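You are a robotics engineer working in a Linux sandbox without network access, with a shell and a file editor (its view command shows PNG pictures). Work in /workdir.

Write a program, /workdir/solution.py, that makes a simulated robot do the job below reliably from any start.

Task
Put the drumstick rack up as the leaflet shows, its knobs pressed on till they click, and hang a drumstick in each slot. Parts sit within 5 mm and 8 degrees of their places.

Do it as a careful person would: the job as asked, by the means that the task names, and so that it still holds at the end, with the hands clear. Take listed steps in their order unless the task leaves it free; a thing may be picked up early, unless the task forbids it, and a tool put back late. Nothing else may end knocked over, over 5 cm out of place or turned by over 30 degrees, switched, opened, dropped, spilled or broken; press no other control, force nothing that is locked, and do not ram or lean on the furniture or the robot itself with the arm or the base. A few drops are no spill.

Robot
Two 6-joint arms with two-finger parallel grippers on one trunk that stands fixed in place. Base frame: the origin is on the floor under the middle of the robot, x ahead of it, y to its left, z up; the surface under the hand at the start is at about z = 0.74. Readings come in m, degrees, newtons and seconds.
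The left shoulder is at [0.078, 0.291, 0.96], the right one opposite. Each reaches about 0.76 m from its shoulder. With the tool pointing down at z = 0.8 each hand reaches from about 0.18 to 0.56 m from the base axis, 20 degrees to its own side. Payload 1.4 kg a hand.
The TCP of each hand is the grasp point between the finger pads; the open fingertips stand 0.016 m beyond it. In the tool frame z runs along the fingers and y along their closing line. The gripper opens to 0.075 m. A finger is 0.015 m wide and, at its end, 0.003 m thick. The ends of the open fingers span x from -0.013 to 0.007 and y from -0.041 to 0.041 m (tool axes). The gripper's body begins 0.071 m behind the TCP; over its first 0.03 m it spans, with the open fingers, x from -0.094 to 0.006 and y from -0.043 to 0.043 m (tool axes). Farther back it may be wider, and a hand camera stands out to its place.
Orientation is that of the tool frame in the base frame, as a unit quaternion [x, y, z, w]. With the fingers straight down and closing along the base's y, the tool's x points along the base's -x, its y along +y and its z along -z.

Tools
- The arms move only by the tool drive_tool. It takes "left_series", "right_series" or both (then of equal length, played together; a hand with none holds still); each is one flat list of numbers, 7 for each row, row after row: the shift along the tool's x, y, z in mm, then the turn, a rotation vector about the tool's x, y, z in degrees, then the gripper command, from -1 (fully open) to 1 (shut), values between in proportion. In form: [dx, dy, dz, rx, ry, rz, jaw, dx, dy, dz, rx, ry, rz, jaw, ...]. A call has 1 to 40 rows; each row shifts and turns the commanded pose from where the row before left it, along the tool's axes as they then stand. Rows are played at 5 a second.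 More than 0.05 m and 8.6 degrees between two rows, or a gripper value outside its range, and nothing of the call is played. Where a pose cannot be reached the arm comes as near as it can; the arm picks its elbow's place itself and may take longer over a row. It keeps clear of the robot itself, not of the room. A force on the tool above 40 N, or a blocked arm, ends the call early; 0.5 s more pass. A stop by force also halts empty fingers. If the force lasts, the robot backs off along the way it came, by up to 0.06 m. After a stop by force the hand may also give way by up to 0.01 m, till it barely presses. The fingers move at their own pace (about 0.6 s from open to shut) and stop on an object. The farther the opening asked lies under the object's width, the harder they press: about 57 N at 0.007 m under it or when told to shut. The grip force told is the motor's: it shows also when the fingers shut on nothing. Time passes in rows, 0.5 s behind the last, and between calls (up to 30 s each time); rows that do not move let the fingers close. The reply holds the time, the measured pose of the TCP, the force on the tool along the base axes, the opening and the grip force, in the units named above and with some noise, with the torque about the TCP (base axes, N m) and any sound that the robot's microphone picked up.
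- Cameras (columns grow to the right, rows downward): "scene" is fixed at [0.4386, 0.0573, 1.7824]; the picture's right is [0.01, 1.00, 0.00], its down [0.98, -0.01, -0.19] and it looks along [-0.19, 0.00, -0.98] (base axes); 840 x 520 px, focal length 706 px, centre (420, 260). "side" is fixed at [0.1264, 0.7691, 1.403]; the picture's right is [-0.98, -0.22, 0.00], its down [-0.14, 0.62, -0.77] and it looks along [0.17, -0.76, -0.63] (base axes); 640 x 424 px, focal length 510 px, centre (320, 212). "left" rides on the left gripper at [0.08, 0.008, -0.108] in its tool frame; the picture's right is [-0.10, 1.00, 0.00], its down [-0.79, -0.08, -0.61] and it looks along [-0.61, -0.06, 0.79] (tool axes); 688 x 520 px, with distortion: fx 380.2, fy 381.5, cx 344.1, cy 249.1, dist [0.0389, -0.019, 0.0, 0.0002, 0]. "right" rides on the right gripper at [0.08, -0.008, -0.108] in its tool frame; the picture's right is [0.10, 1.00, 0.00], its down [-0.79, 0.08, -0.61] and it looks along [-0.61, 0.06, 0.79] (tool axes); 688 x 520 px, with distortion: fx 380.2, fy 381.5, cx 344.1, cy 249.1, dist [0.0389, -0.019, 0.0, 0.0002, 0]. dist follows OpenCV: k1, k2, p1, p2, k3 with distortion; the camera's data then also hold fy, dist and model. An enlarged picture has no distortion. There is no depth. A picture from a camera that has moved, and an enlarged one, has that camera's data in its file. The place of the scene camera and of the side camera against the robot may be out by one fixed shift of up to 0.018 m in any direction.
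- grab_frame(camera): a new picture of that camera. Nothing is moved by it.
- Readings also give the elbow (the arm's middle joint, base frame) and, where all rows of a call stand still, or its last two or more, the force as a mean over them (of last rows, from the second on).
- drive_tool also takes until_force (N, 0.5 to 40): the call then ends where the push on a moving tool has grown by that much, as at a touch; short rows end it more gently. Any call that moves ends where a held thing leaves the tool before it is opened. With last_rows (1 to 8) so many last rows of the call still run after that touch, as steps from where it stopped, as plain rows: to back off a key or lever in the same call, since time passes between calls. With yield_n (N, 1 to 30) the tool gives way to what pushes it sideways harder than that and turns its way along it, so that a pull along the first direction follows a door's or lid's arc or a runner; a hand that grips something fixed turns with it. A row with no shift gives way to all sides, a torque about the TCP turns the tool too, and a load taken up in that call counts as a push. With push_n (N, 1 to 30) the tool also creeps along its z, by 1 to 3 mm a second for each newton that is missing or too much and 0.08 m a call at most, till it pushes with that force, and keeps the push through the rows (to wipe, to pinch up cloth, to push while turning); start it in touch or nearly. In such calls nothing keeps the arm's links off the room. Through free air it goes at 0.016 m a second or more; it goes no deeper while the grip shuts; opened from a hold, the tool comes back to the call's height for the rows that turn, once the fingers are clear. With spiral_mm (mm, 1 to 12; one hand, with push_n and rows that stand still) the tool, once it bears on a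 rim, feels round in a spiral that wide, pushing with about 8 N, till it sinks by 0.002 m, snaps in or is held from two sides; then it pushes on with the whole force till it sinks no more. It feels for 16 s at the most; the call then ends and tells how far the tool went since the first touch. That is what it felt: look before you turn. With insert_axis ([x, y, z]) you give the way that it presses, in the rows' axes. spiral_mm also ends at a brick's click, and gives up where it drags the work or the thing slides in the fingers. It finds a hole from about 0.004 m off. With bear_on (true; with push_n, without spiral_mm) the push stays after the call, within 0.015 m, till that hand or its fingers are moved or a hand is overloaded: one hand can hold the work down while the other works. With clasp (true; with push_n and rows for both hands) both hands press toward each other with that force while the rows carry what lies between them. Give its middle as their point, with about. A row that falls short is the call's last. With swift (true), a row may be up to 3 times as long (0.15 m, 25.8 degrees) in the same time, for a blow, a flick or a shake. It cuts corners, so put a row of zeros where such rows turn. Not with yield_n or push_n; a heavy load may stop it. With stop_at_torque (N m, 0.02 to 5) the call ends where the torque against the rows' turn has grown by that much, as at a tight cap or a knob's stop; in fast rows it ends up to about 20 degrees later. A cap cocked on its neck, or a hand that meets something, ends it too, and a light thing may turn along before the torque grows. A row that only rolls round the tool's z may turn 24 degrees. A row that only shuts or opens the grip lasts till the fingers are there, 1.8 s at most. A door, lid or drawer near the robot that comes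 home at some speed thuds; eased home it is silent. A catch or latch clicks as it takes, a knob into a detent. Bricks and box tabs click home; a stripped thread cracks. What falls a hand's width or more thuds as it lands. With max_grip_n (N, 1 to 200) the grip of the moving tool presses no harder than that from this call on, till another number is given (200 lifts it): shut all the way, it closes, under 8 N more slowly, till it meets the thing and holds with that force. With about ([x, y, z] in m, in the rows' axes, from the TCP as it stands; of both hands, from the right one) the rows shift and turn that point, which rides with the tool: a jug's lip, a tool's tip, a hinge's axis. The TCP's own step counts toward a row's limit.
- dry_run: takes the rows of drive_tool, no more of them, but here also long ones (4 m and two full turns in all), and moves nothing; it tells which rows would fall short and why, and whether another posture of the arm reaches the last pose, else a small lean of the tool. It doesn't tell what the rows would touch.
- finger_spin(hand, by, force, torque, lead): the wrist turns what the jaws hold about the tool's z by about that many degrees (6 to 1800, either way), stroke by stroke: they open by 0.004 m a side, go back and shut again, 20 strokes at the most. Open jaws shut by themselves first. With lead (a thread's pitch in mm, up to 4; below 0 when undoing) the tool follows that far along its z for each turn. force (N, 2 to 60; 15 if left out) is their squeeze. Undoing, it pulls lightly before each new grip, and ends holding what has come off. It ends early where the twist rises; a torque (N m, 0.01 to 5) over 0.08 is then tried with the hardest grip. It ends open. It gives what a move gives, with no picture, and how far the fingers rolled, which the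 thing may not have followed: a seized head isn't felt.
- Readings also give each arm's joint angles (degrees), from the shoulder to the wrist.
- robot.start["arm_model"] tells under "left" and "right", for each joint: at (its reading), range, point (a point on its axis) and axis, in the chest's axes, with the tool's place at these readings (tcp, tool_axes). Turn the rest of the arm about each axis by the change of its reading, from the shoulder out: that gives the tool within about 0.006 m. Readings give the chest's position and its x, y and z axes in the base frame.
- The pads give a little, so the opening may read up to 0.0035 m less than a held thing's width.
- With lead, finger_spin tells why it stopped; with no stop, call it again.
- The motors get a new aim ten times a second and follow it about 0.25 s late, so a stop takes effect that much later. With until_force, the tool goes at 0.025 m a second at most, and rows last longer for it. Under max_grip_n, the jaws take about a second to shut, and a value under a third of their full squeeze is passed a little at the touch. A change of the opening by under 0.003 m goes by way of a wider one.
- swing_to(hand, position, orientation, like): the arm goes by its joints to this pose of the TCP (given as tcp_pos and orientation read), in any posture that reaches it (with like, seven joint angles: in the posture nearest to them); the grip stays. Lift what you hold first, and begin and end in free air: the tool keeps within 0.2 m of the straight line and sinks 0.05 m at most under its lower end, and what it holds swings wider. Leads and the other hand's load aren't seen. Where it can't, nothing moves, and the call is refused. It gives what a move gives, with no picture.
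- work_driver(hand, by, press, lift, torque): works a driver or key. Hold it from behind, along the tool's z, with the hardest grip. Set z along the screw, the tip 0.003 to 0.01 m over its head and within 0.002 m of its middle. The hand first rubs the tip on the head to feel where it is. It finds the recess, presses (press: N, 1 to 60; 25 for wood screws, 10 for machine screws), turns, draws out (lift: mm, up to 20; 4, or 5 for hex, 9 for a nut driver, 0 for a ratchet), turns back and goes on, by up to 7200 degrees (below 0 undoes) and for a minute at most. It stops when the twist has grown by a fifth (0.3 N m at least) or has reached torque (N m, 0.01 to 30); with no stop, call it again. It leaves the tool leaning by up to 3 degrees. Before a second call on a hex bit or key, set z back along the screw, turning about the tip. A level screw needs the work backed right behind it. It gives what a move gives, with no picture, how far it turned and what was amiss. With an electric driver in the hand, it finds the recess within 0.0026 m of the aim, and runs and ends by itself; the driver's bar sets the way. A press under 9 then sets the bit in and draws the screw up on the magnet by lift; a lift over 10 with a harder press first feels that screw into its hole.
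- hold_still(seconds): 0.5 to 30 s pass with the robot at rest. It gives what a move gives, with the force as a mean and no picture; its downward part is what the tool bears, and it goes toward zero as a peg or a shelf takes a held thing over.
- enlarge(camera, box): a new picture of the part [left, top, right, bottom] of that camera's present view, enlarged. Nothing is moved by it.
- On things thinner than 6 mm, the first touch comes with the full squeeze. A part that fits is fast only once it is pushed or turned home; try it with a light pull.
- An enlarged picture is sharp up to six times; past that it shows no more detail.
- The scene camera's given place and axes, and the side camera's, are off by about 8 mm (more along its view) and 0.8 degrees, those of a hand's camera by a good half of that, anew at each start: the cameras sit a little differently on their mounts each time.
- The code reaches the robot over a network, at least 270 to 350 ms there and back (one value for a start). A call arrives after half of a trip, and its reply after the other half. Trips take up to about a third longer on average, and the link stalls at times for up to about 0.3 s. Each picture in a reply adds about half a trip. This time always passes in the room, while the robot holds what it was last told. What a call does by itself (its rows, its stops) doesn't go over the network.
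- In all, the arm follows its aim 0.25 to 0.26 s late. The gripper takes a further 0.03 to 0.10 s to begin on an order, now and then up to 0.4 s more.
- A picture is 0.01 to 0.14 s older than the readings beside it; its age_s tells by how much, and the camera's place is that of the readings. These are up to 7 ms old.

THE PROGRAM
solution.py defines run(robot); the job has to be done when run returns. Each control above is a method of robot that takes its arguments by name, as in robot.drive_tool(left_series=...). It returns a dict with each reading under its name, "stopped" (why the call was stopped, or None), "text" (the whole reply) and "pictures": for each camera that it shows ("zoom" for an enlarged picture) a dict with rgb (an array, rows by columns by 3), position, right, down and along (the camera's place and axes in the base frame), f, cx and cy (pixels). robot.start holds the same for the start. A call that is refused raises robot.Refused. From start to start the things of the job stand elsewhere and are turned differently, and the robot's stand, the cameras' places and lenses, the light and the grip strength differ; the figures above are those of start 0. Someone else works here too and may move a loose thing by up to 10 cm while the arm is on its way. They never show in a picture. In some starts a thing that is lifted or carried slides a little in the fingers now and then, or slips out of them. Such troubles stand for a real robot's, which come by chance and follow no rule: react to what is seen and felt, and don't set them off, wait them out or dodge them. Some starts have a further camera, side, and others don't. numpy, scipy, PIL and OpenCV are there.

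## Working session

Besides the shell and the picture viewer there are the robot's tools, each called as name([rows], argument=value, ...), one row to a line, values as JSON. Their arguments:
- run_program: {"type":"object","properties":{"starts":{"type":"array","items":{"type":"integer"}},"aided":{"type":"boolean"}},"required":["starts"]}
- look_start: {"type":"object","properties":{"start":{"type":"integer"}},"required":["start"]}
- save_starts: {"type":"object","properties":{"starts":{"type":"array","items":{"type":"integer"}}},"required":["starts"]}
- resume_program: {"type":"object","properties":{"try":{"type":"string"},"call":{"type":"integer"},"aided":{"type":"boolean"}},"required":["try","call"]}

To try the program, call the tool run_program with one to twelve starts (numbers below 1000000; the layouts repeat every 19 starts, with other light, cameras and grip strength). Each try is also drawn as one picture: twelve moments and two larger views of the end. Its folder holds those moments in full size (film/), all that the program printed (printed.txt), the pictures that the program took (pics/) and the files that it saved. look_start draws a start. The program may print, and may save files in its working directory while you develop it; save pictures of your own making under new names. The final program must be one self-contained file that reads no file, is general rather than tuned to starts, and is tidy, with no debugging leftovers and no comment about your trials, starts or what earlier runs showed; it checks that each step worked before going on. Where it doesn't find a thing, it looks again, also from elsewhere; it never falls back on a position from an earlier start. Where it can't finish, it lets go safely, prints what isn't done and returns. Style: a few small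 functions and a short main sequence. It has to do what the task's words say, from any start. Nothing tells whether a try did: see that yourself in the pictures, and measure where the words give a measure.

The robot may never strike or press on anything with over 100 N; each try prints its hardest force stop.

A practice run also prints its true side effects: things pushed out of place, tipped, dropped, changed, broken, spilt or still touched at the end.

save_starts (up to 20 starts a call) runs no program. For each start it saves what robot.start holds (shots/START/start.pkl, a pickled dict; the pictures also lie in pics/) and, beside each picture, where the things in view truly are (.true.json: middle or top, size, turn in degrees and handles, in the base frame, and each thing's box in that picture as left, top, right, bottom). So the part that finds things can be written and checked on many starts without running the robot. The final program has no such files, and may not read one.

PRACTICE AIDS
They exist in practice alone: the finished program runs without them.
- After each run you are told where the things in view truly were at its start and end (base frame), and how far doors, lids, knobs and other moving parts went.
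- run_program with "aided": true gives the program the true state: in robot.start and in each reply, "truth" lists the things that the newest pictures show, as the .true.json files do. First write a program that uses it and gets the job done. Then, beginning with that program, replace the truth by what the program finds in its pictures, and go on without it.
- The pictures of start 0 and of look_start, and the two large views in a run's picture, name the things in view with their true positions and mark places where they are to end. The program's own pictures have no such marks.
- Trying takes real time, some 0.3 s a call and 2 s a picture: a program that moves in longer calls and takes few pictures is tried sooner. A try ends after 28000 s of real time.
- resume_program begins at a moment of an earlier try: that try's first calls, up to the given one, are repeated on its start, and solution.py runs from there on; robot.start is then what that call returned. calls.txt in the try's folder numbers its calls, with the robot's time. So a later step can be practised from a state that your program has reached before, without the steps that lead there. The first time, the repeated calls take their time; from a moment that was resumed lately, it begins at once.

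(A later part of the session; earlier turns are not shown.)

```bash
cd /workdir && cat src/40_arm.py src/50_cell.py
```

```text
# ---------------------------------------------------------------- arms

class Setback(Exception):
    """A step did not go as planned."""


# An arm's errors: joint offsets, joint give per N m, base twist, tool twist, joint backlash.
# The joint offsets are taken to leave the fingertips where they are read in a middling pose.
ARM_DOUBT = np.r_[0.6, 0.6, 0.6, 3, 3, 3, 0, 0.08, 0.12, 0.4, 0.6, 0, 2.5, 2.5, 3, 0.4, 0.5, 0.3,
                  0.6, 0.6, 0.6, 0.3, 0.3, 0.3, 0.06, 0.06, 0.06, 0.15, 0.15, 0.15]
ARM_USUAL = np.r_[np.zeros(6), 0, 0.05, 0.08, 0.5, 0.9, 0, 0, 0, 0, 0, -0.7, 0, np.zeros(12)]
FULL_OPENING = 75


class Arm(Body):
    """As a body an arm is its gripper; its state is the errors between readings and truth."""

    def __init__(self, hand, start):
        super().__init__("gripper", ARM_USUAL)
        self.hand, self.jaw, self.load, self.grasp, self.trail = hand, FULL_OPENING, None, None, []
        self.links = [Body(kind) for kind in ("upper arm", "forearm", "wrist")]
        middling = tool_pose([400, -300 * SIDE[hand], 850])
        bent = [link_poses(hand, q)[-1] for q in joints_for(hand, middling) + np.eye(6)]
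        self.drift = np.pad((bent - middling)[:, :3, 3].T, ((0, 3), (0, 0)))
        self.read(start)
        self.told_mount = inv(self.reading) @ told_pose(start["pictures"][hand])
        self.camera, self.grip = Body(hand, self.told_mount, self), Body("grip", parent=self)

    def read(self, reply):
        reading = shift(np.array(reply[self.hand + "_tcp_pos"]) * 1000)
        reading[:3, :3] = Rotation.from_quat(reply[self.hand + "_orientation"]).as_matrix()
        self.opening = reply[self.hand + "_opening"] * 1000
        self.force = np.array(reply.get(self.hand + "_mean force", reply[self.hand + "_wrist_force"]))
        self.solids = gripper_solids(round(self.opening))
        self.stand(reading)

    def stand(self, reading):
        self.reading, self.q = reading, joints_for(self.hand, reading)
        self.step(self.state, 0)

    def step(self, start, change):
        self.state = start + change
        shoulder = shift([60, -300 * SIDE[self.hand], 920])
        self.base = nudged(shoulder, self.state[12:18] - self.drift @ self.state[:6]) @ inv(shoulder)
        self.tip = nudged(np.eye(4), self.state[18:24])
        self.chain = self.true_links(self.q)
        for link, pose in zip(self.links, self.chain[1:]):
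            link.state = pose

    @property
    def pose(self):
        return self.chain[-1]

    def joint_errors(self, q):
        return self.state[:6] + self.state[6:12] * gravity_torques(self.hand, q) + self.state[24:]

    def true_links(self, q):
        *links, tool = (self.base @ link for link in link_poses(self.hand, q + self.joint_errors(q)))
        return links + [tool @ self.tip]

    def joints(self, tool):
        """The joint readings at which the tool truly has this pose; None if out of reach."""
        true = joints_for(self.hand, inv(self.base) @ tool @ inv(self.tip))
        if joint_room(true - self.state[:6]) < -3:
            return None
        q = true - self.joint_errors(true - self.state[:6])
        return q if joint_room(q) > 0 else None

    def looking(self, target, distance, yaw, pitch, roll=0, aside=0):
        """The tool's pose with the target in the part of the picture that the fingers leave free."""
        return tool_pose(target, yaw, pitch, roll) @ shift(distance * unit(np.r_[0.4, aside, -1]) - self.camera.state[:3, 3])

    def slopes(self):
        axes = joint_axes(self.hand, self.chain)
        joints = np.c_[np.radians(np.cross(np.array(self.chain)[:6, :3, 3], axes)), axes].T
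        return np.c_[joints - self.drift, joints * gravity_torques(self.hand, self.q),
                     twist_slopes(np.eye(3), self.chain[0][:3, 3] - 40 * Z),
                     twist_slopes(self.pose[:3, :3], self.point()), joints]

    def rows(self, readings, pace):
        """Rows of drive_tool that lead through these readings; pace 1 is the fastest."""
        rows = []
        for start, end in itertools.pairwise([self.reading, *readings]):
            twist = twist_between(start, end)
            count = int(max(norm(twist[:3]) / 45, norm(twist[3:]) / 8) / pace) + 1
            poses = between(start, end, count) + [end]
            rows += [twist_between(np.eye(4), inv(a) @ b) for a, b in itertools.pairwise(poses)]
        return rows


# ---------------------------------------------------------------- the robot and what it knows

class Cell:
    """The robot, with its estimate of its arms and of the things that it has found."""

    def __init__(self, robot):
        self.robot, self.belief, self.things, self.fixtures = robot, Belief(), [], []
        self.sounds, self.misses, self.fitted, self.first_views, self.first_places = [], [], set(), [], {}
        self.left, self.right = self.arms = [Arm(hand, robot.start) for hand in SIDE]
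        self.scene = Body("scene", told_pose(robot.start["pictures"]["scene"]))
        self.casts = {name: colour_cast(picture["rgb"]) for name, picture in robot.start["pictures"].items()}
        self.wide = {camera: View(robot.start["pictures"][camera.kind], camera, self.casts[camera.kind])
                     for camera in (self.scene, self.left.camera, self.right.camera)}
        self.level, self.pedestal = Body("level", shift(Z * BOARD_TOP)), Body("pedestal")
        self.leaflet = (0, np.inf)
        self.belief.track(self.level, (25, 25, 8, 0, 0, 1.5))
        self.belief.track(self.scene, (9, 9, 15, 0.5, 0.5, 0.5))
        for arm in self.arms:
            self.belief.track(arm, ARM_DOUBT)
            for scale in (1.5, 1):
                self.wide[arm.camera].shade([arm])
                align([self.wide[arm.camera]], [arm], scale * np.array([4, 4, 4, 0.2, 0.2, 0.2]), arm.camera)

    def all(self, kind):
        return [thing for thing in self.things if thing.kind == kind]

    def loose(self, kind):
        return [thing for thing in self.all(kind) if thing.parent is self.level]

    @property
    def board(self):
        return self.all("board")[0]

    @property
    def pan(self):
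        return self.all("pan")[0]

    @property
    def rack(self):
        return [self.pan] + [thing for thing in self.things if thing.parent is self.pan]

    @property
    def loads(self):
        return [arm.load for arm in self.arms if arm.load]

    def other(self, arm):
        return self.right if arm is self.left else self.left

    @property
    def limbs(self):
        return [self.pedestal, *self.arms, *self.left.links, *self.right.links]

    def put(self, thing, parent, doubt, pose=None):
        """Notes that a thing now goes with that parent."""
        pose = thing.pose if pose is None else pose
        thing.parent, thing.state = parent, inv(parent.pose) @ pose
        self.belief.track(thing, doubt)

    def lay(self, thing, share=1, pose=None):
        """Notes that a thing lies loose, with that share of the usual doubt."""
        self.put(thing, self.level, share * np.array(LYING_DOUBT[thing.kind]), pose)

    def missed(self, thing):
        """The grasps that have failed where this thing lies."""
        return [grasp for place, grasp in self.misses if norm(place - thing.middle()) < 15]

    def call(self, control, **arguments):
        try:
            return control(**arguments)
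        except self.robot.Refused as refusal:
            raise Setback(refusal) from refusal

    def picture(self, camera, points=None):
        """A new view from a camera, enlarged about the points if they are given."""
        if points is None:
            picture = self.call(self.robot.grab_frame, camera=camera.kind)["pictures"][camera.kind]
        else:
            full, pixels = self.wide[camera].size, self.wide[camera].project(points)[0]
            size = full * np.clip(((np.ptp(pixels, axis=0) + 50) / full).max(), 0.2, 0.95)
            corner = np.clip((pixels.min(0) + pixels.max(0) - size) / 2, 0, full - size)
            box = np.int32([*corner, *(corner + size)]).tolist()
            picture = self.call(self.robot.enlarge, camera=camera.kind, box=box)["pictures"]["zoom"]
        if camera.parent:
            camera.parent.stand(told_pose(picture) @ inv(camera.parent.told_mount))
        return View(picture, camera, self.casts[camera.kind])

    def study(self, *views, least=0.3, guesses=1):
        """Refines the estimate by fresh views: the large things place the cameras, then the rest follow."""
        large = [thing for thing in self.things if thing.kind in LANDMARKS and thing not in self.loads]
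        shade(views, self.limbs + self.things)
        self.belief.fit(views, large, least, guesses)
        for arm in (arm for arm in self.arms if arm.load):
            self.belief.fit([view for view in views if view.camera is self.other(arm).camera], [arm], 0.45)
        shade(views, self.limbs + self.things)
        for thing in (thing for thing in self.things if thing not in large):
            self.belief.fit(views, [thing], 0.3 if thing in self.loads else 0.42)

    def drive(self, arm, rows, **options):
        """Plays the rows; a stop that was not asked for, or the load's loss, is a setback."""
        before = arm.q
        for first in range(0, len(rows), 40):
            series = [round(float(v), 3) for row in rows[first:first + 40]
                      for v in (*row, 1 - 2 * arm.jaw / FULL_OPENING)]
            reply = self.call(self.robot.drive_tool, **{arm.hand + "_series": series}, **options)
            self.sounds += [sound for sound in ("snap", "click") if sound in str(reply.get("heard"))]
            if "pop" in str(reply.get("heard")):
                self.fitted.clear()
            if reply["stopped"]:
                break
        for each in self.arms:
            each.read(reply)
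        keep = np.r_[np.ones(24), np.full(6, np.exp(-norm(arm.q - before) / 40))]
        self.belief.fade(arm, keep, ARM_DOUBT)
        arm.step(keep * arm.state, 0)
        if arm.load and (arm.opening < 3 or "left the tool" in str(reply["stopped"])):
            arm.opening = 0
            raise Setback(f"the {arm.load.kind} slipped out of the fingers")
        if reply["stopped"] and not {"until_force", "push_n"} & set(options):
            raise Setback(reply["stopped"])
        return reply


# ---------------------------------------------------------------- moving

STILL = [np.zeros(6)]
LEVERS = np.array([8, 8, 7, 4.5, 4, 4])
SAFE_GAP = 15
BOARD = (-150, -440, -99), (150, 440, 0)
PEDESTAL = (-80, -433, 795), (162.5, 433, 857)


def box_gap(points, low, high):
    beyond = np.maximum(low - points, points - high)
    return norm(np.maximum(beyond, 0), axis=1) + np.minimum(beyond.max(1), 0)


def segment_gap(points, start, end):
    share = np.clip((points - start) @ (end - start) / norm(end - start) ** 2, 0, 1)
    return norm(points - start - share[:, None] * (end - start), axis=1)


def cloud_tree(bodies):
    return cKDTree(np.vstack([np.zeros(3)] + [body.cloud() for body in bodies]))


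class Room:
    """Judges how clear an arm would be of the things, the leaflet, the table and the robot.

    With alone, the other arm is taken to be parked.
    """

    def __init__(self, cell, arm, ignore=(), alone=False):
        other = cell.other(arm)
        self.arm, self.to_board, self.leaflet = arm, inv(cell.board.pose), cell.leaflet
        self.things = cloud_tree(t for t in cell.things + cell.fixtures if t not in (cell.board, arm.load, *ignore))
        if alone:
            other = copy.copy(other)
            other.links = [Body(link.kind) for link in other.links]
            other.stand(parked(other))
        self.other = cloud_tree([other, *other.links])
        self.link_clouds = [Body(link.kind).cloud() for link in arm.links[1:]]
        self.carry(arm.opening, arm.load and apply(inv(arm.pose), arm.load.cloud()))

    def carry(self, opening, load=None):
        sight = np.outer(np.linspace(0.15, 1, 12), self.arm.told_mount[:3, 3])
        clouds = [solid.cloud for solid in gripper_solids(round(opening))] + [sight]
        self.cloud = np.vstack(([] if load is None else [load]) + clouds)
        self.fine = len(self.cloud) - sum(map(len, clouds[2:]))
        return self

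    def points(self, links):
        return np.vstack([*map(apply, (links[-1], links[2], links[3]), (self.cloud, *self.link_clouds))])

    def gap(self, q):
        """The least clearance; from its pedestal the robot keeps off by its readings too."""
        if q is None:
            return -np.inf
        links = self.arm.true_links(q)
        points, shoulder, elbow = self.points(links), links[0][:3, 3], links[2][:3, 3]
        hand, (x, y, z) = points[:len(self.cloud)], (local := apply(self.to_board, points)).T
        beside_leaflet = np.minimum(np.abs(y - self.leaflet[0]) - self.leaflet[1], 400 - z)
        gaps = np.min([self.things.query(points, distance_upper_bound=40)[0], box_gap(local, *BOARD), z + 14,
                       np.maximum(0.866 * (150 - x) + 0.5 * (z + 8), beside_leaflet),
                       300 - x, 670 - z, 740 - np.abs(points[:, 1])], axis=0)
        by_readings = box_gap(self.points(link_poses(self.arm.hand, q)), *PEDESTAL).min()
        return min(gaps[:self.fine].min(), gaps[self.fine:].min() - 4, box_gap(points, *PEDESTAL).min() - 2,
                   max(by_readings - 7, (by_readings - 2) / 3),
                   self.other.query(points[::2], distance_upper_bound=70)[0].min() - 25,
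                   segment_gap(hand, shoulder, elbow).min() - 60,
                   segment_gap(hand, shoulder, shoulder - 130 * Z).min() - 65, hand[:, 0].min() - 40)

    def gap_at(self, tool):
        return self.gap(self.arm.joints(tool))


def joint_steps(start, end, step):
    return np.linspace(start, end, int(norm((end - start) * LEVERS) / step) + 2)[1:]


def arches(room, tool):
    """Nearly straight ways for a load, as postures between their ends; low ones over the board's middle first."""
    poses, shares = between(room.arm.pose, tool, 10)[1:], np.sin(np.arange(1, 10) * np.pi / 10) ** 0.7
    inward = -(room.to_board @ poses[4])[0, 3] * ramp(norm(tool[:3, 3] - room.arm.point()), 60, 200)
    bulges = itertools.product(range(-100, 51, 25), (0, 40, -40), range(0, 101, 20))
    for bulge in sorted(bulges, key=lambda bulge: np.abs(bulge - inward * X) @ (0.6, 0.7, 1)):
        yield [room.arm.joints(shift(share * np.array(bulge)) @ pose) for share, pose in zip(shares, poses)]


def route(room, tool, attempts=600):
    """Joint postures that lead to a pose by clear ways, found by growing a tree from each end; or None."""
    start, goal = room.arm.q, room.arm.joints(tool)
    if goal is None:
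        return None
    random, margin = np.random.default_rng(len(room.arm.trail)), min(SAFE_GAP, room.gap(start) - 2, room.gap(goal) - 2)

    def clear(a, b):
        return all(room.gap(q) > min(SAFE_GAP, margin + 0.1 * norm((q - [start, goal]) * LEVERS, axis=1).min() - 1)
                   for q in random.permutation(joint_steps(a, b, 14)))

    def shortened(path):
        onward = next(k for k in range(len(path) - 1, 0, -1) if k == 1 or clear(path[0], path[k]))
        return path[:1] + (shortened(path[onward:]) if onward < len(path) - 1 else path[-1:])

    for path in arches(room, tool) if room.arm.load else ():
        if all(room.gap(q) > margin for q in path) and all(map(clear, [start, *path], [*path, goal])):
            log("arch", [room.arm.true_links(q)[-1][:3, 3].round() for q in (start, path[4], goal)])
            return [start, *path, goal]
    trees, via, trail = ([[start]], [[goal]]), (start + goal) / 2, room.arm.trail[-30:]
    for attempt in range(attempts):
        if room.gap(via) > margin:
            paths = [min(tree, key=lambda path: norm((path[-1] - via) * LEVERS)) for tree in trees]
            reached = [clear(path[-1], via) for path in paths]
            if all(reached):
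                return shortened(paths[0] + [via] + paths[1][::-1])
            for tree, path in itertools.compress(zip(trees, paths), reached):
                tree.append(path + [via])
        via = start + random.random() * (goal - start) + random.normal([0, -12, -4, 0, 0, 0], min(5 + attempt / 4, 30))
        via = trail.pop() if trail and attempt > 40 else np.clip(via, JOINT_LOW + 3, JOINT_HIGH - 3)
    return None


def travel(cell, arm, tool):
    """Takes the tool to a pose on a way that is clear."""
    if not (path := route(Room(cell, arm), tool)):
        raise Setback("no clear way for the arm")
    arm.trail += path
    steps = [q for a, b in itertools.pairwise(path) for q in joint_steps(a, b, 30)]
    cell.drive(arm, arm.rows([link_poses(arm.hand, q)[-1] for q in steps], 1) + STILL)


def approach(cell, arm, tools):
    """Travels to the first of some poses, after the other arm has made room for all of them."""
    room, alone, other = Room(cell, arm), Room(cell, arm, alone=True), cell.other(arm)
    if any(room.gap_at(t) < min(2 * SAFE_GAP, alone.gap_at(t) - 3) for t in tools) or not route(room, tools[0], 150):
        travel(cell, other, parked(other))
    travel(cell, arm, tools[0])


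def glide(cell, arm, tool, pace=0.3, wait=1, **options):
    """Moves the tool straight to a pose nearby."""
    q = arm.joints(tool)
    reading = arm.reading @ inv(arm.pose) @ tool if q is None else link_poses(arm.hand, q)[-1]
    return cell.drive(arm, arm.rows([reading], pace) + STILL * wait, **options)


def settle(cell, arm, tool, within, points=((0, 0, 0),)):
    """Feels its way to a pose till these points of the tool are where they should be."""
    lag = np.zeros(3)
    for tries in range(8):
        miss = apply(tool, points) - apply(arm.pose, points)
        if norm(miss * (1, 1, 0.5), axis=1).max() < within + max(tries - 4, 0) / 2:
            return
        if tries and norm(lag := lag + miss.mean(0)) > 13:
            break
        glide(cell, arm, tool, pace=0.1, wait=2, until_force=14)
    raise Setback("something is in the hand's way")


def set_jaw(cell, arm, opening, **options):
    if opening != arm.jaw or options:
        arm.jaw = opening
        cell.drive(arm, STILL * 2, **options)


def parked(arm):
    """A pose aside, from which the hand's camera overlooks its end of the board."""
    return tool_pose([280, -430 * SIDE[arm.hand], 1030], 35 * SIDE[arm.hand], 18)
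```

```bash
cd /workdir && sed -n 38,85p src/30_vision.py; cat src/60_find.py src/65_watch.py
```

```text
def told_pose(picture):
    return frame(np.array(picture["position"]) * 1000, np.array(picture["along"]), np.array(picture["down"]))


class View:
    """An undistorted picture with its camera and the depths that are expected in it."""

    def __init__(self, picture, camera, cast=1):
        self.camera, self.f = camera, picture["f"]
        self.centre = np.array([picture["cx"], picture["cy"]]) - 0.5
        rgb = np.ascontiguousarray(picture["rgb"])
        self.size = np.array(rgb.shape[1::-1])
        if "dist" in picture:
            lens, ideal = (np.array([[self.f, 0, self.centre[0]], [0, fy, self.centre[1]], [0, 0, 1]])
                           for fy in (picture["fy"], self.f))
            maps = cv2.initUndistortRectifyMap(lens, np.array(picture["dist"], float), None, ideal,
                                               rgb.shape[1::-1], cv2.CV_32FC1)
            rgb = cv2.remap(rgb, *maps, cv2.INTER_CUBIC, borderMode=cv2.BORDER_REPLICATE)
        self.rgb = cv2.GaussianBlur(np.float32(rgb) / cast, (0, 0), 0.7)
        self.depths = self.backdrop = np.full(rgb.shape[:2], 1e5, np.float32)

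    def project(self, points):
        local = apply(inv(self.camera.pose), points)
        return self.centre + self.f * local[..., :2] / np.maximum(local[..., 2:], 1), local[..., 2]

    def holds(self, pixels, border=5):
        return ((pixels > border) & (pixels < self.size - 1 - border)).all(-1)

    def shade(self, bodies):
        """Draws a rough depth picture of the bodies, from far to near."""
        faces = []
        for body in bodies:
            eye = apply(inv(body.pose), self.camera.point())
            for solid in (s for s in body.solids if s.hides):
                front = solid.facing(eye) > 0
                for group in (solid.quads[front[1:-1]], solid.a[[0, -1]][front[[0, -1], 0]]):
                    pixels, depth = self.project(apply(body.pose, group))
                    ahead = (depth > 25).all(1) & ((pixels.max(1) > 0) & (pixels.min(1) < self.size)).all(1)
                    faces += zip(depth[ahead].mean(1), np.int32(pixels[ahead].round()))
        image = np.full_like(self.backdrop, 1e5)
        for depth, corners in sorted(faces, key=lambda face: -face[0]):
            cv2.fillPoly(image, [corners], float(depth))
        self.depths = np.minimum(image, self.backdrop)

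    def frozen(self, screens):
        """A copy that keeps the camera, and what stands in its way, as they are now."""
        view = copy.copy(self)
        view.shade(screens)
# ---------------------------------------------------------------- the rack

# How a part goes on the rack: the height of its seat over the underside of what bears it; its way
# to the seat; the points where it enters and how well these must be known; how closely it sits.
Fitting = collections.namedtuple("Fitting", "height way mouths tolerance doubt")
PIN_LENGTH = POST_LENGTH - POST_SHOULDER
FITTINGS = {
    "post": Fitting(SOCKET_FLOOR, np.outer((54, 39, 32.5, 24, 9), Z), [(0, 0, SOCKET_TOP - SOCKET_FLOOR)],
                    0.6, (0.3, 0.3, 0.3, 0.3, 0.3, 0)),
    "bar": Fitting(SOCKET_FLOOR + POST_SHOULDER, np.outer((50, 31, 23.5, 13, 1), Z),
                   [(0, y, PIN_LENGTH) for y in POST_Y], 0.7, (1.2, 1.2, 0.4, 0.15, 0.5, 0.4)),
    "knob": Fitting(POST_SHOULDER + BAR_THICK, np.outer((36, 20, 13.5, 4), Z), [(0, 0, PIN_LENGTH - BAR_THICK)],
                    0.6, (0.7, 0.7, 1.2, 0.5, 0.5, 0)),
    "drumstick": Fitting(BAR_THICK + 6, [(-64, 0, 12), (-44, 0, 9), (-32, 0, 9), (-12, 0, 9), (1, 0, 6)],
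                         [(-10, 0, 0)], 1.0, (3, 1.5, 0.7, 1.5, 2.5, 3)),
}
SPINS = {"post": range(0, 360, 5), "bar": [0], "knob": range(0, 360, 10), "drumstick": [0, 180]}


class Seat(collections.namedtuple("Seat", "name kind y below", defaults=[None])):
    """A place on the rack for a thing of one kind, y along the pan or the thing in the seat below."""

    def base(self, cell):
        return self.below.occupant(cell) if self.below else next(iter(cell.all("pan")), None)

    def pose(self, cell):
        return self.base(cell).pose @ shift([0, self.y, FITTINGS[self.kind].height])

    def ways(self, cell):
        way = self.pose(cell) @ [shift(place) for place in FITTINGS[self.kind].way]
        return [way @ turn(Z * spin) for spin in SPINS[self.kind]]

    def misfit(self, cell, thing, offset=0):
        """How far a thing is from the seat, at the points where it enters."""
        points = np.array(FITTINGS[self.kind].mouths) * Y
        return norm(apply(inv(self.pose(cell)) @ thing.pose, points) - points - offset, axis=1).max()

    def occupant(self, cell):
        things = cell.rack if self.base(cell) else []
        return next((t for t in things if t.kind == self.kind and self.misfit(cell, t) < 26), None)

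    def done(self, cell):
        thing = self.occupant(cell)
        return thing and self.misfit(cell, thing) < 4.5 and (thing in cell.fitted or self.kind != "knob")


POSTS = [Seat(f"{side} post", "post", y) for side, y in zip(SIDE, POST_Y)]
BAR = Seat("bar", "bar", 0)
KNOBS = [Seat(f"{side} knob", "knob", 0, post) for side, post in zip(SIDE, POSTS)]
SLOTS = [Seat(f"drumstick {k} from the right", "drumstick", y, BAR) for k, y in enumerate(SLOT_Y, 1)]
SEATS = [*POSTS, BAR, *KNOBS, *SLOTS]


# ---------------------------------------------------------------- finding things

COUNTS = {"board": 1, "pan": 1, "tray": 1, "bar": 1, "post": 2, "knob": 2, "drumstick": 5}
LANDMARKS = ("board", "bar", "pan", "tray")
# For each kind: the ways it can rest on the board, each with the headings to try.
RESTS = {
    "board": [(np.eye(4), range(-21, 22, 3))],
    "pan": [(np.eye(4), range(-40, 41, 4))],
    "tray": [(np.eye(4), range(-40, 41, 5))],
    "bar": [(shift(Z * 6), range(0, 360, 4))],
    "post": [(frame(Z * 12, X, Y) @ shift(-Z * 80), range(0, 360, 5))],
    "knob": [(np.eye(4), [0]), (frame(Z * 11, X, Y) @ shift(-Z * 10), range(0, 360, 20)),
             (frame(Z * KNOB_HEIGHT, -Z, Y), [0])],
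    "drumstick": [(frame(Z * 21, X - 0.07 * Z, Y) @ shift(Z * 54), range(0, 360, 8))],
}
LYING_DOUBT = {**dict.fromkeys(LANDMARKS, (8, 8, 0.2, 0.03, 0.03, 3)), "bar": (6, 6, 6, 2, 4, 3),
               "post": (6, 6, 7, 3, 3, 3), "knob": (5, 5, 1.5, 0.5, 0.5, 10), "drumstick": (6, 6, 4, 4, 4, 5)}
ASTRAY_DOUBT = {"post": (1, 1, 10, 1, 1, 0), "bar": (6, 6, 10, 3, 3, 2), "knob": (10, 10, 6, 2, 2, 0),
                "drumstick": (10, 4, 3, 4, 6, 15)}
GRIP_DOUBT = {**dict.fromkeys(FITTINGS, (2, 0.4, 2, 1, 5, 1)), "knob": (1.5, 0.3, 1.5, 0.5, 0.8, 0.5)}
POST_FLIP = frame(Z * POST_LENGTH, -Z, Y)
# Where a hand looks, to its side of the board's middle; from how far; its yaw, pitch and roll.
VIEWPOINTS = ((200, 430, 5, 12, 0), (60, 330, 45, 35, 10), (220, 300, -35, 3, 0), (100, 270, 10, 25, 45))


def leeway(cell, thing):
    """What moves when a thing strays from where it is thought to be, and about how far."""
    if thing in cell.loads:
        return thing.parent, 2.5 * np.array(GRIP_DOUBT[thing.kind])
    if thing.parent is cell.level:
        return thing, np.minimum(LYING_DOUBT[thing.kind], (8, 8, 2.5, 1.5, 1.5, 10))
    return thing, 2.5 * np.array(FITTINGS[thing.kind].doubt)


def follow(cell, thing, views):
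    """Notes it if the views show a thing clearly better some way off; a held one may have swung far."""
    bodies, (mover, doubt) = cell.rack if thing is cell.pan else [thing], leeway(cell, thing)
    shade(views, cell.limbs + [other for other in cell.things if other is not thing])
    before, near = mover.state, align(views, bodies, 0 * doubt, mover)
    for swing in (0, 25, -25, 50, -50, 75, -75) if thing in cell.loads and near < 0.4 else [0]:
        mover.state = before @ turn(Y * swing)
        if align(views, bodies, doubt, mover) > max(near + 0.12, 0.5):
            log("strayed YES", thing.kind, round(near, 2), twist_between(before, mover.state))
            cell.belief.track(mover, doubt / 2)
            cell.belief.fit(views, bodies)
            return
    mover.state = before


def expect(cell, *things):
    if cell.belief.match(*things, benefit=1) < 0.36:
        raise Setback(f"the {things[0].kind} is not where it should be")


def confirm(cell, thing, *views):
    """Studies the views; it is a setback if they show that the thing is not about where it was."""
    cell.study(*views)
    follow(cell, thing, views)
    expect(cell, thing)


def lookalikes(cell, kind):
    """Where other edges could be taken for a thing of this kind: views without it, and things not in those."""
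    if kind != "post":
        return [], cKDTree(np.zeros((1, 2)))
    moved = [thing for thing in cell.things if norm(thing.state - cell.first_places.get(thing, 0)) > 3]
    return cell.first_views, cKDTree(cloud_tree(moved).data[:, :2])


def candidates(cell, views, kind, margin):
    """Likely poses of a loose thing, up to margin beside the board, each with a handicap."""
    corners = np.array([(0, -800), (760, 800)]) if kind == "board" or not cell.all("board") else cell.board.cloud()[:, :2]
    area = corners.min(0) - margin, corners.max(0) + margin
    earlier, taken = lookalikes(cell, kind)
    for rank, (rest, yaws) in enumerate(RESTS[kind]):
        spots = spot(views, earlier, kind, shift(Z * cell.level.point()) @ rest, yaws, area, taken)[:COUNTS[kind] + 3]
        for pose, score in spots:
            yield pose, 0.15 * (rank > 0) + (spots[0][1] - score) * (kind in LANDMARKS)
            if kind == "post":
                yield pose @ POST_FLIP, 0


def oddity(cell, views, thing):
    """What speaks against a small thing lying there: its colour, its height or its place."""
    if thing.kind in LANDMARKS:
        return 0
    (inside, outside), cloud = colouring(views, thing), apply(inv(cell.board.pose), thing.cloud())
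    beside, (earlier, taken) = box_gap(cloud * (1, 1, 0), *BOARD).mean() > 0, lookalikes(cell, thing.kind)
    then, now = (align(shown, [Body(thing.kind, thing.pose)], (1, 1, 1, 0, 0, 0)) for shown in (earlier, earlier and views))
    mistaken = max(np.mean(taken.query(thing.cloud()[:, :2])[0] < 8), ramp(then / (now + 0.01), 0.5, 0.85))
    log("   odd", thing.kind, thing.middle().round(), round(then, 2), round(now, 2), round(inside, 2), round(outside, 2)) if earlier else 0
    faint = ramp(inside - outside, 0.4, 0.15) / (1 + bool(earlier)) + ramp(inside, 0.6, 0.35)
    return 0.1 * beside + 0.5 * mistaken + 0.25 * (faint + ramp(abs(cloud[:, 2].min() - 5 + 14 * beside), 10, 20))


def sightings(cell, views, kind, margin):
    """Things of a kind that the views may show, loose or on the rack: their score, body and seat."""
    for pose, handicap in candidates(cell, views, kind, margin):
        thing = Body(kind, pose)
        yield align(views, [thing], LYING_DOUBT[kind]) - handicap - oddity(cell, views, thing), thing, None
    for seat in (seat for seat in SEATS if seat.kind == kind and seat.base(cell)):
        for doubt, handicap in ((2.5 * np.array(FITTINGS[kind].doubt), 0.05), (ASTRAY_DOUBT[kind], 0.15)):
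            thing = Body(kind, seat.pose(cell))
            yield align(views, [thing], doubt) - handicap, thing, seat


def standing(cell, views, thing):
    """The score of a known thing; it has a head start, most of all on the rack."""
    match = align(views, [Body(thing.kind, thing.pose)], leeway(cell, thing)[1] / 10, benefit=0.6)
    return match + (0.15 - oddity(cell, views, thing) if thing.parent is cell.level else 0.25)


def overlap(thing, other):
    return (norm(thing.middle() - other.middle()) < 21
            or np.mean(cloud_tree([other]).query(thing.cloud())[0] < 5) > 0.3)


def search_kind(cell, views, kind, margin):
    """Decides anew where the things of a kind are; the wider the margin, the less it takes."""
    known = [thing for thing in cell.all(kind) if thing not in cell.loads]
    cell.things = [thing for thing in cell.things if thing not in known]
    shade(views + lookalikes(cell, kind)[0], cell.things)
    found = [(standing(cell, views, thing), thing, None) for thing in known] + [*sightings(cell, views, kind, margin)]
    log(kind, [(round(float(m), 2), *t.point().round().astype(int).tolist(), "K" * (t in known) + "S" * bool(s)) for m, t, s in sorted(found, key=lambda entry: -entry[0])][:2*COUNTS[kind]+3])
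    for score, thing, seat in sorted(found, key=lambda entry: 0.1 * len(cell.missed(entry[1])) - entry[0]):
        apart = not any(overlap(thing, other) for other in cell.all(kind))
        if score > 0.55 - margin / 1500 and apart and len(cell.all(kind)) < COUNTS[kind]:
            cell.things.append(thing)
            if seat:
                cell.put(thing, cell.pan, FITTINGS[kind].doubt)
            elif thing not in known:
                cell.lay(thing, 1 if kind in LANDMARKS else 0.5)
    if kind in ("board", "pan") and not cell.all(kind):
        cell.things += known
    for thing in (thing for thing in cell.things if thing.parent in known):
        thing.parent = cell.pan


def search(cell, views, kinds, margin=10):
    """Looks for the things of these kinds in frozen views, up to margin beside the board."""
    for view in views + cell.first_views * (not BAR.done(cell)):
        view.shade(cell.things)
        align([view], [t for t in cell.things if t not in cell.loads], (4, 4, 4, 0.5, 0.5, 0.5), view.camera)
    for kind in (kind for kind in kinds if kind != "post" or not BAR.done(cell)):
        search_kind(cell, views, kind, margin)


def overview(cell, number):
    """Frozen views of the board from one of the pairs of viewpoints, by the hands that are free."""
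    aside, distance, yaw, pitch, roll = VIEWPOINTS[number]
    views = []
    for arm in (arm for arm in cell.arms if not arm.load):
        s = SIDE[arm.hand]
        room = Room(cell, arm).carry(FULL_OPENING)
        tools = (arm.looking(cell.board.point(x, -s * aside), distance, s * yaw, pitch, s * roll) for x in range(0, 90, 15))
        for tool in itertools.islice((tool for tool in tools if room.gap_at(tool) > 2 * SAFE_GAP), 1):
            arm.jaw = FULL_OPENING
            travel(cell, arm, tool)
            views += snapshots(cell, arm.camera)
    return views


def snapshots(cell, *cameras):
    """Studies a wide view from each camera; returns those, frozen, whose camera's place is known."""
    views = [cell.picture(camera) for camera in cameras]
    for view in views:
        cell.study(view, least=0.5, guesses=12)
    return [view.frozen(cell.limbs) for view in views
            if any(np.trace(cell.belief.between(view.camera, thing, thing.point())) < 200 for thing in cell.things)]


def first_look(cell, attempt):
    """Finds the large things, each attempt from other places, and returns the views."""
    cell.drive(cell.left, STILL)
    for arm in cell.arms:
        glide(cell, arm, nudged(parked(arm), attempt * np.r_[20, 0, 25, 0, 0, -12 * SIDE[arm.hand]]), pace=0.7)
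    views = [cell.picture(cell.scene).frozen(cell.limbs)]
    cell.things += [Body("board", pose) for pose, _ in candidates(cell, views, "board", 0)][:1]
    for kind in ("bar", "pan"):
        search_kind(cell, views, kind, 50 + 80 * attempt)
    cell.things = cell.all("bar") + cell.all("pan")
    views = snapshots(cell, *cell.wide)
    search(cell, views[1:] or views, LANDMARKS, 10 + 80 * attempt)
    if not (cell.all("board") and cell.all("pan")):
        raise Setback("the pan on its board is not to be seen")
    return views


def all_found(cell):
    return len(cell.things) == sum(COUNTS.values())


def find_leaflet(cell, views):
    """Notes the middle and half the width of the stretch behind the board where the leaflet leans."""
    guesses = [Body("leaflet", cell.board.pose @ shift([153, y, -5]) @ turn(-Y * 59)) for y in range(-150, 151, 50)]
    match, leaflet = max(((align(views, [g], (6, 25, 2, 0, 2, 1.5)), g) for g in guesses), key=lambda trial: trial[0])
    if match > 0.6:
        cell.leaflet = apply(inv(cell.board.pose), leaflet.point())[1], 220


def survey(cell, views):
    """Finds the small things, and learns the arms' errors by looking in several postures."""
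    for number in range(len(VIEWPOINTS)):
        with contextlib.suppress(Setback):
            views += overview(cell, number)
        if not all_found(cell):
            search(cell, views, COUNTS)
    find_leaflet(cell, views)
    cell.fixtures = [Body(thing.kind + " holder", thing.pose) for thing in cell.all("post") + cell.all("bar")]
    cell.first_places = {thing: thing.state for thing in cell.things}
    cell.first_views = [view.blanked(cell.all("post")) for view in views]


def take_stock(robot):
    """The cell with the things in it found; with none if the pan is nowhere to be seen."""
    for attempt in range(3):
        with contextlib.suppress(Setback):
            cell = Cell(robot)
            survey(cell, first_look(cell, attempt))
            return cell
    return Cell(robot)


def look_again(cell):
    """Finds all things anew, from more places and farther around while any is missing."""
    for arm in (arm for arm in cell.arms if not arm.load):
        travel(cell, arm, parked(arm))
    views = snapshots(cell, cell.scene)
    for number in range(len(VIEWPOINTS)):
        views += overview(cell, number)
        search(cell, views, COUNTS, margin=10 + 70 * number)
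        if all_found(cell):
            break




# ---------------------------------------------------------------- looking closely

def watch(cell, arm, target, cost, sweep=(0,)):
    """Takes a hand's camera to a clear view of the target, if it can, by the line of sight that costs least.

    It keeps out of the way of the other arm, which is going to shift by the offsets in sweep.
    """
    room, other = Room(cell, arm).carry(FULL_OPENING), cell.other(arm)
    room.other = cKDTree(np.vstack([room.other.data + offset for offset in sweep]))
    screens = cloud_tree(body for body in [other, *other.links, cell.pedestal, *cell.things]
                         if norm(body.cloud() - target, axis=1).min() > 22)
    options = []
    for view in itertools.product((200, 260, 340, 430), range(-135, 136, 15), range(5, 70, 15), [0], (-0.5, 0, 0.5)):
        tool = arm.looking(target, *view)
        if (q := arm.joints(tool)) is not None and joint_room(q) > 3:
            sight = apply(tool, arm.camera.state[:3, 3]) - target
            options.append((cost(sight) + norm((q - arm.q) * LEVERS) / 8000, q, tool, sight))
    usable = (tool for _, q, tool, sight in sorted(options, key=lambda option: option[0])
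              if (screens.query(np.linspace(target, target + sight, 50))[0] > np.linspace(4, 25, 50)).all()
              and room.gap(q) > 18)
    for tool in itertools.islice(usable, 0, 60, 3):
        if route(room, tool, 150):
            arm.jaw = FULL_OPENING
            log("watch", arm.hand, "from", apply(tool, arm.camera.state[:3, 3]) - target)
            travel(cell, arm, tool)
            return True
    return False


def around(points, margin):
    return (np.reshape(points, (-1, 1, 3)) + margin * np.r_[np.eye(3), -np.eye(3)]).reshape(-1, 3)


def doubt_after(doubt, weights, sight):
    """What is left of a doubt about a point after a look along this line of sight."""
    left = inv(inv(doubt) + (np.eye(3) - np.outer(unit(sight), unit(sight))) * (1000 / norm(sight)) ** 2)
    return np.sqrt(np.diag(left) @ weights / weights.max())


def sight_in(cell, arm, seat, tolerances, sweep):
    """Has the other hand look from several sides till the held thing's place over its seat is known that well."""
    helper, weights = cell.other(arm), 1 / np.square(tolerances)
    for _ in range(3):
        doubts = [(point, cell.belief.between(arm.load, seat.base(cell), point))
                  for point in apply(seat.pose(cell), FITTINGS[seat.kind].mouths)]
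        point, doubt = max(doubts, key=lambda entry: np.diag(entry[1]) @ weights)
        log("doubt", seat.kind, np.sqrt(np.diag(doubt)))
        cost = functools.partial(doubt_after, doubt, weights)
        if np.diag(doubt) @ weights < 1 or not watch(cell, helper, point, cost, sweep):
            break
        views = [*map(cell.picture, (arm.camera, helper.camera)), cell.picture(helper.camera, around(point + 10 * Z, 40))]
        confirm(cell, arm.load, *views)
        follow(cell, cell.pan, views)
        expect(cell, *cell.rack)


def from_above(cell, thing):
    """A close view of a thing by the scene camera, once the arms have got out of its way."""
    for arm in cell.arms:
        if segment_gap(cloud_tree([arm, *arm.links]).data, thing.middle(), cell.scene.point()).min() < 120:
            travel(cell, arm, parked(arm))
    view = cell.picture(cell.scene, around(thing.cloud(), 20))
    cell.study(view)
    return view


def from_aside(cell, thing):
    """A close view of a thing by the nearer hand, from low down and across its length."""
    arm, slant = cell.left if thing.middle()[1] > 0 else cell.right, 72 if thing.kind == "knob" else 50
    watch(cell, arm, thing.middle() - 7 * Z,
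          lambda sight: abs(angle(sight, Z) - slant) / 40 + norm(sight) / 1000 + abs(unit(sight) @ thing.axis) / 3)
    cell.study(cell.picture(arm.camera))
    return cell.picture(arm.camera, around(thing.cloud(), 20))


def lies(thing):
    """The poses that a loose thing could have where it is."""
    yield thing.pose
    if thing.kind == "post":
        yield thing.pose @ POST_FLIP
    for rest, yaws in RESTS["knob"] * (thing.kind == "knob"):
        yield from (shift(thing.middle() - 10 * Z) @ turn(Z * yaw) @ rest for yaw in yaws)


def examine(cell, thing):
    """Looks closely at a loose thing, from above and from the side, to see just how it lies."""
    screens, trials = cell.limbs + [other for other in cell.things if other is not thing], []
    top, side = from_above(cell, thing).frozen(screens), from_aside(cell, thing)
    for pose in lies(thing):
        views, body, belief = [top.frozen([]), side.frozen(screens)], Body(thing.kind, pose), Belief()
        belief.track(body, LYING_DOUBT[thing.kind])
        belief.track(views[0].camera, (1.5, 1.5, 0, 0, 0, 0))
        belief.fit(views, [body])
        trials.append((belief.match(body) - 0.06 * (angle(body.axis, thing.axis) > 45), body))
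    _, best = max(trials, key=lambda trial: trial[0])
    log("lies", thing.kind, [(round(float(m), 2), round(angle(b.axis, Z)), round(heading(b.axis))) for m, b in trials[:2] + sorted(trials[2:], key=lambda t: -t[0])[:3]], best.point() - thing.point())
    if norm(best.point() - thing.point()) > 2.5:
        cell.lay(thing, 0.2, best.pose)
    confirm(cell, thing, side)
```

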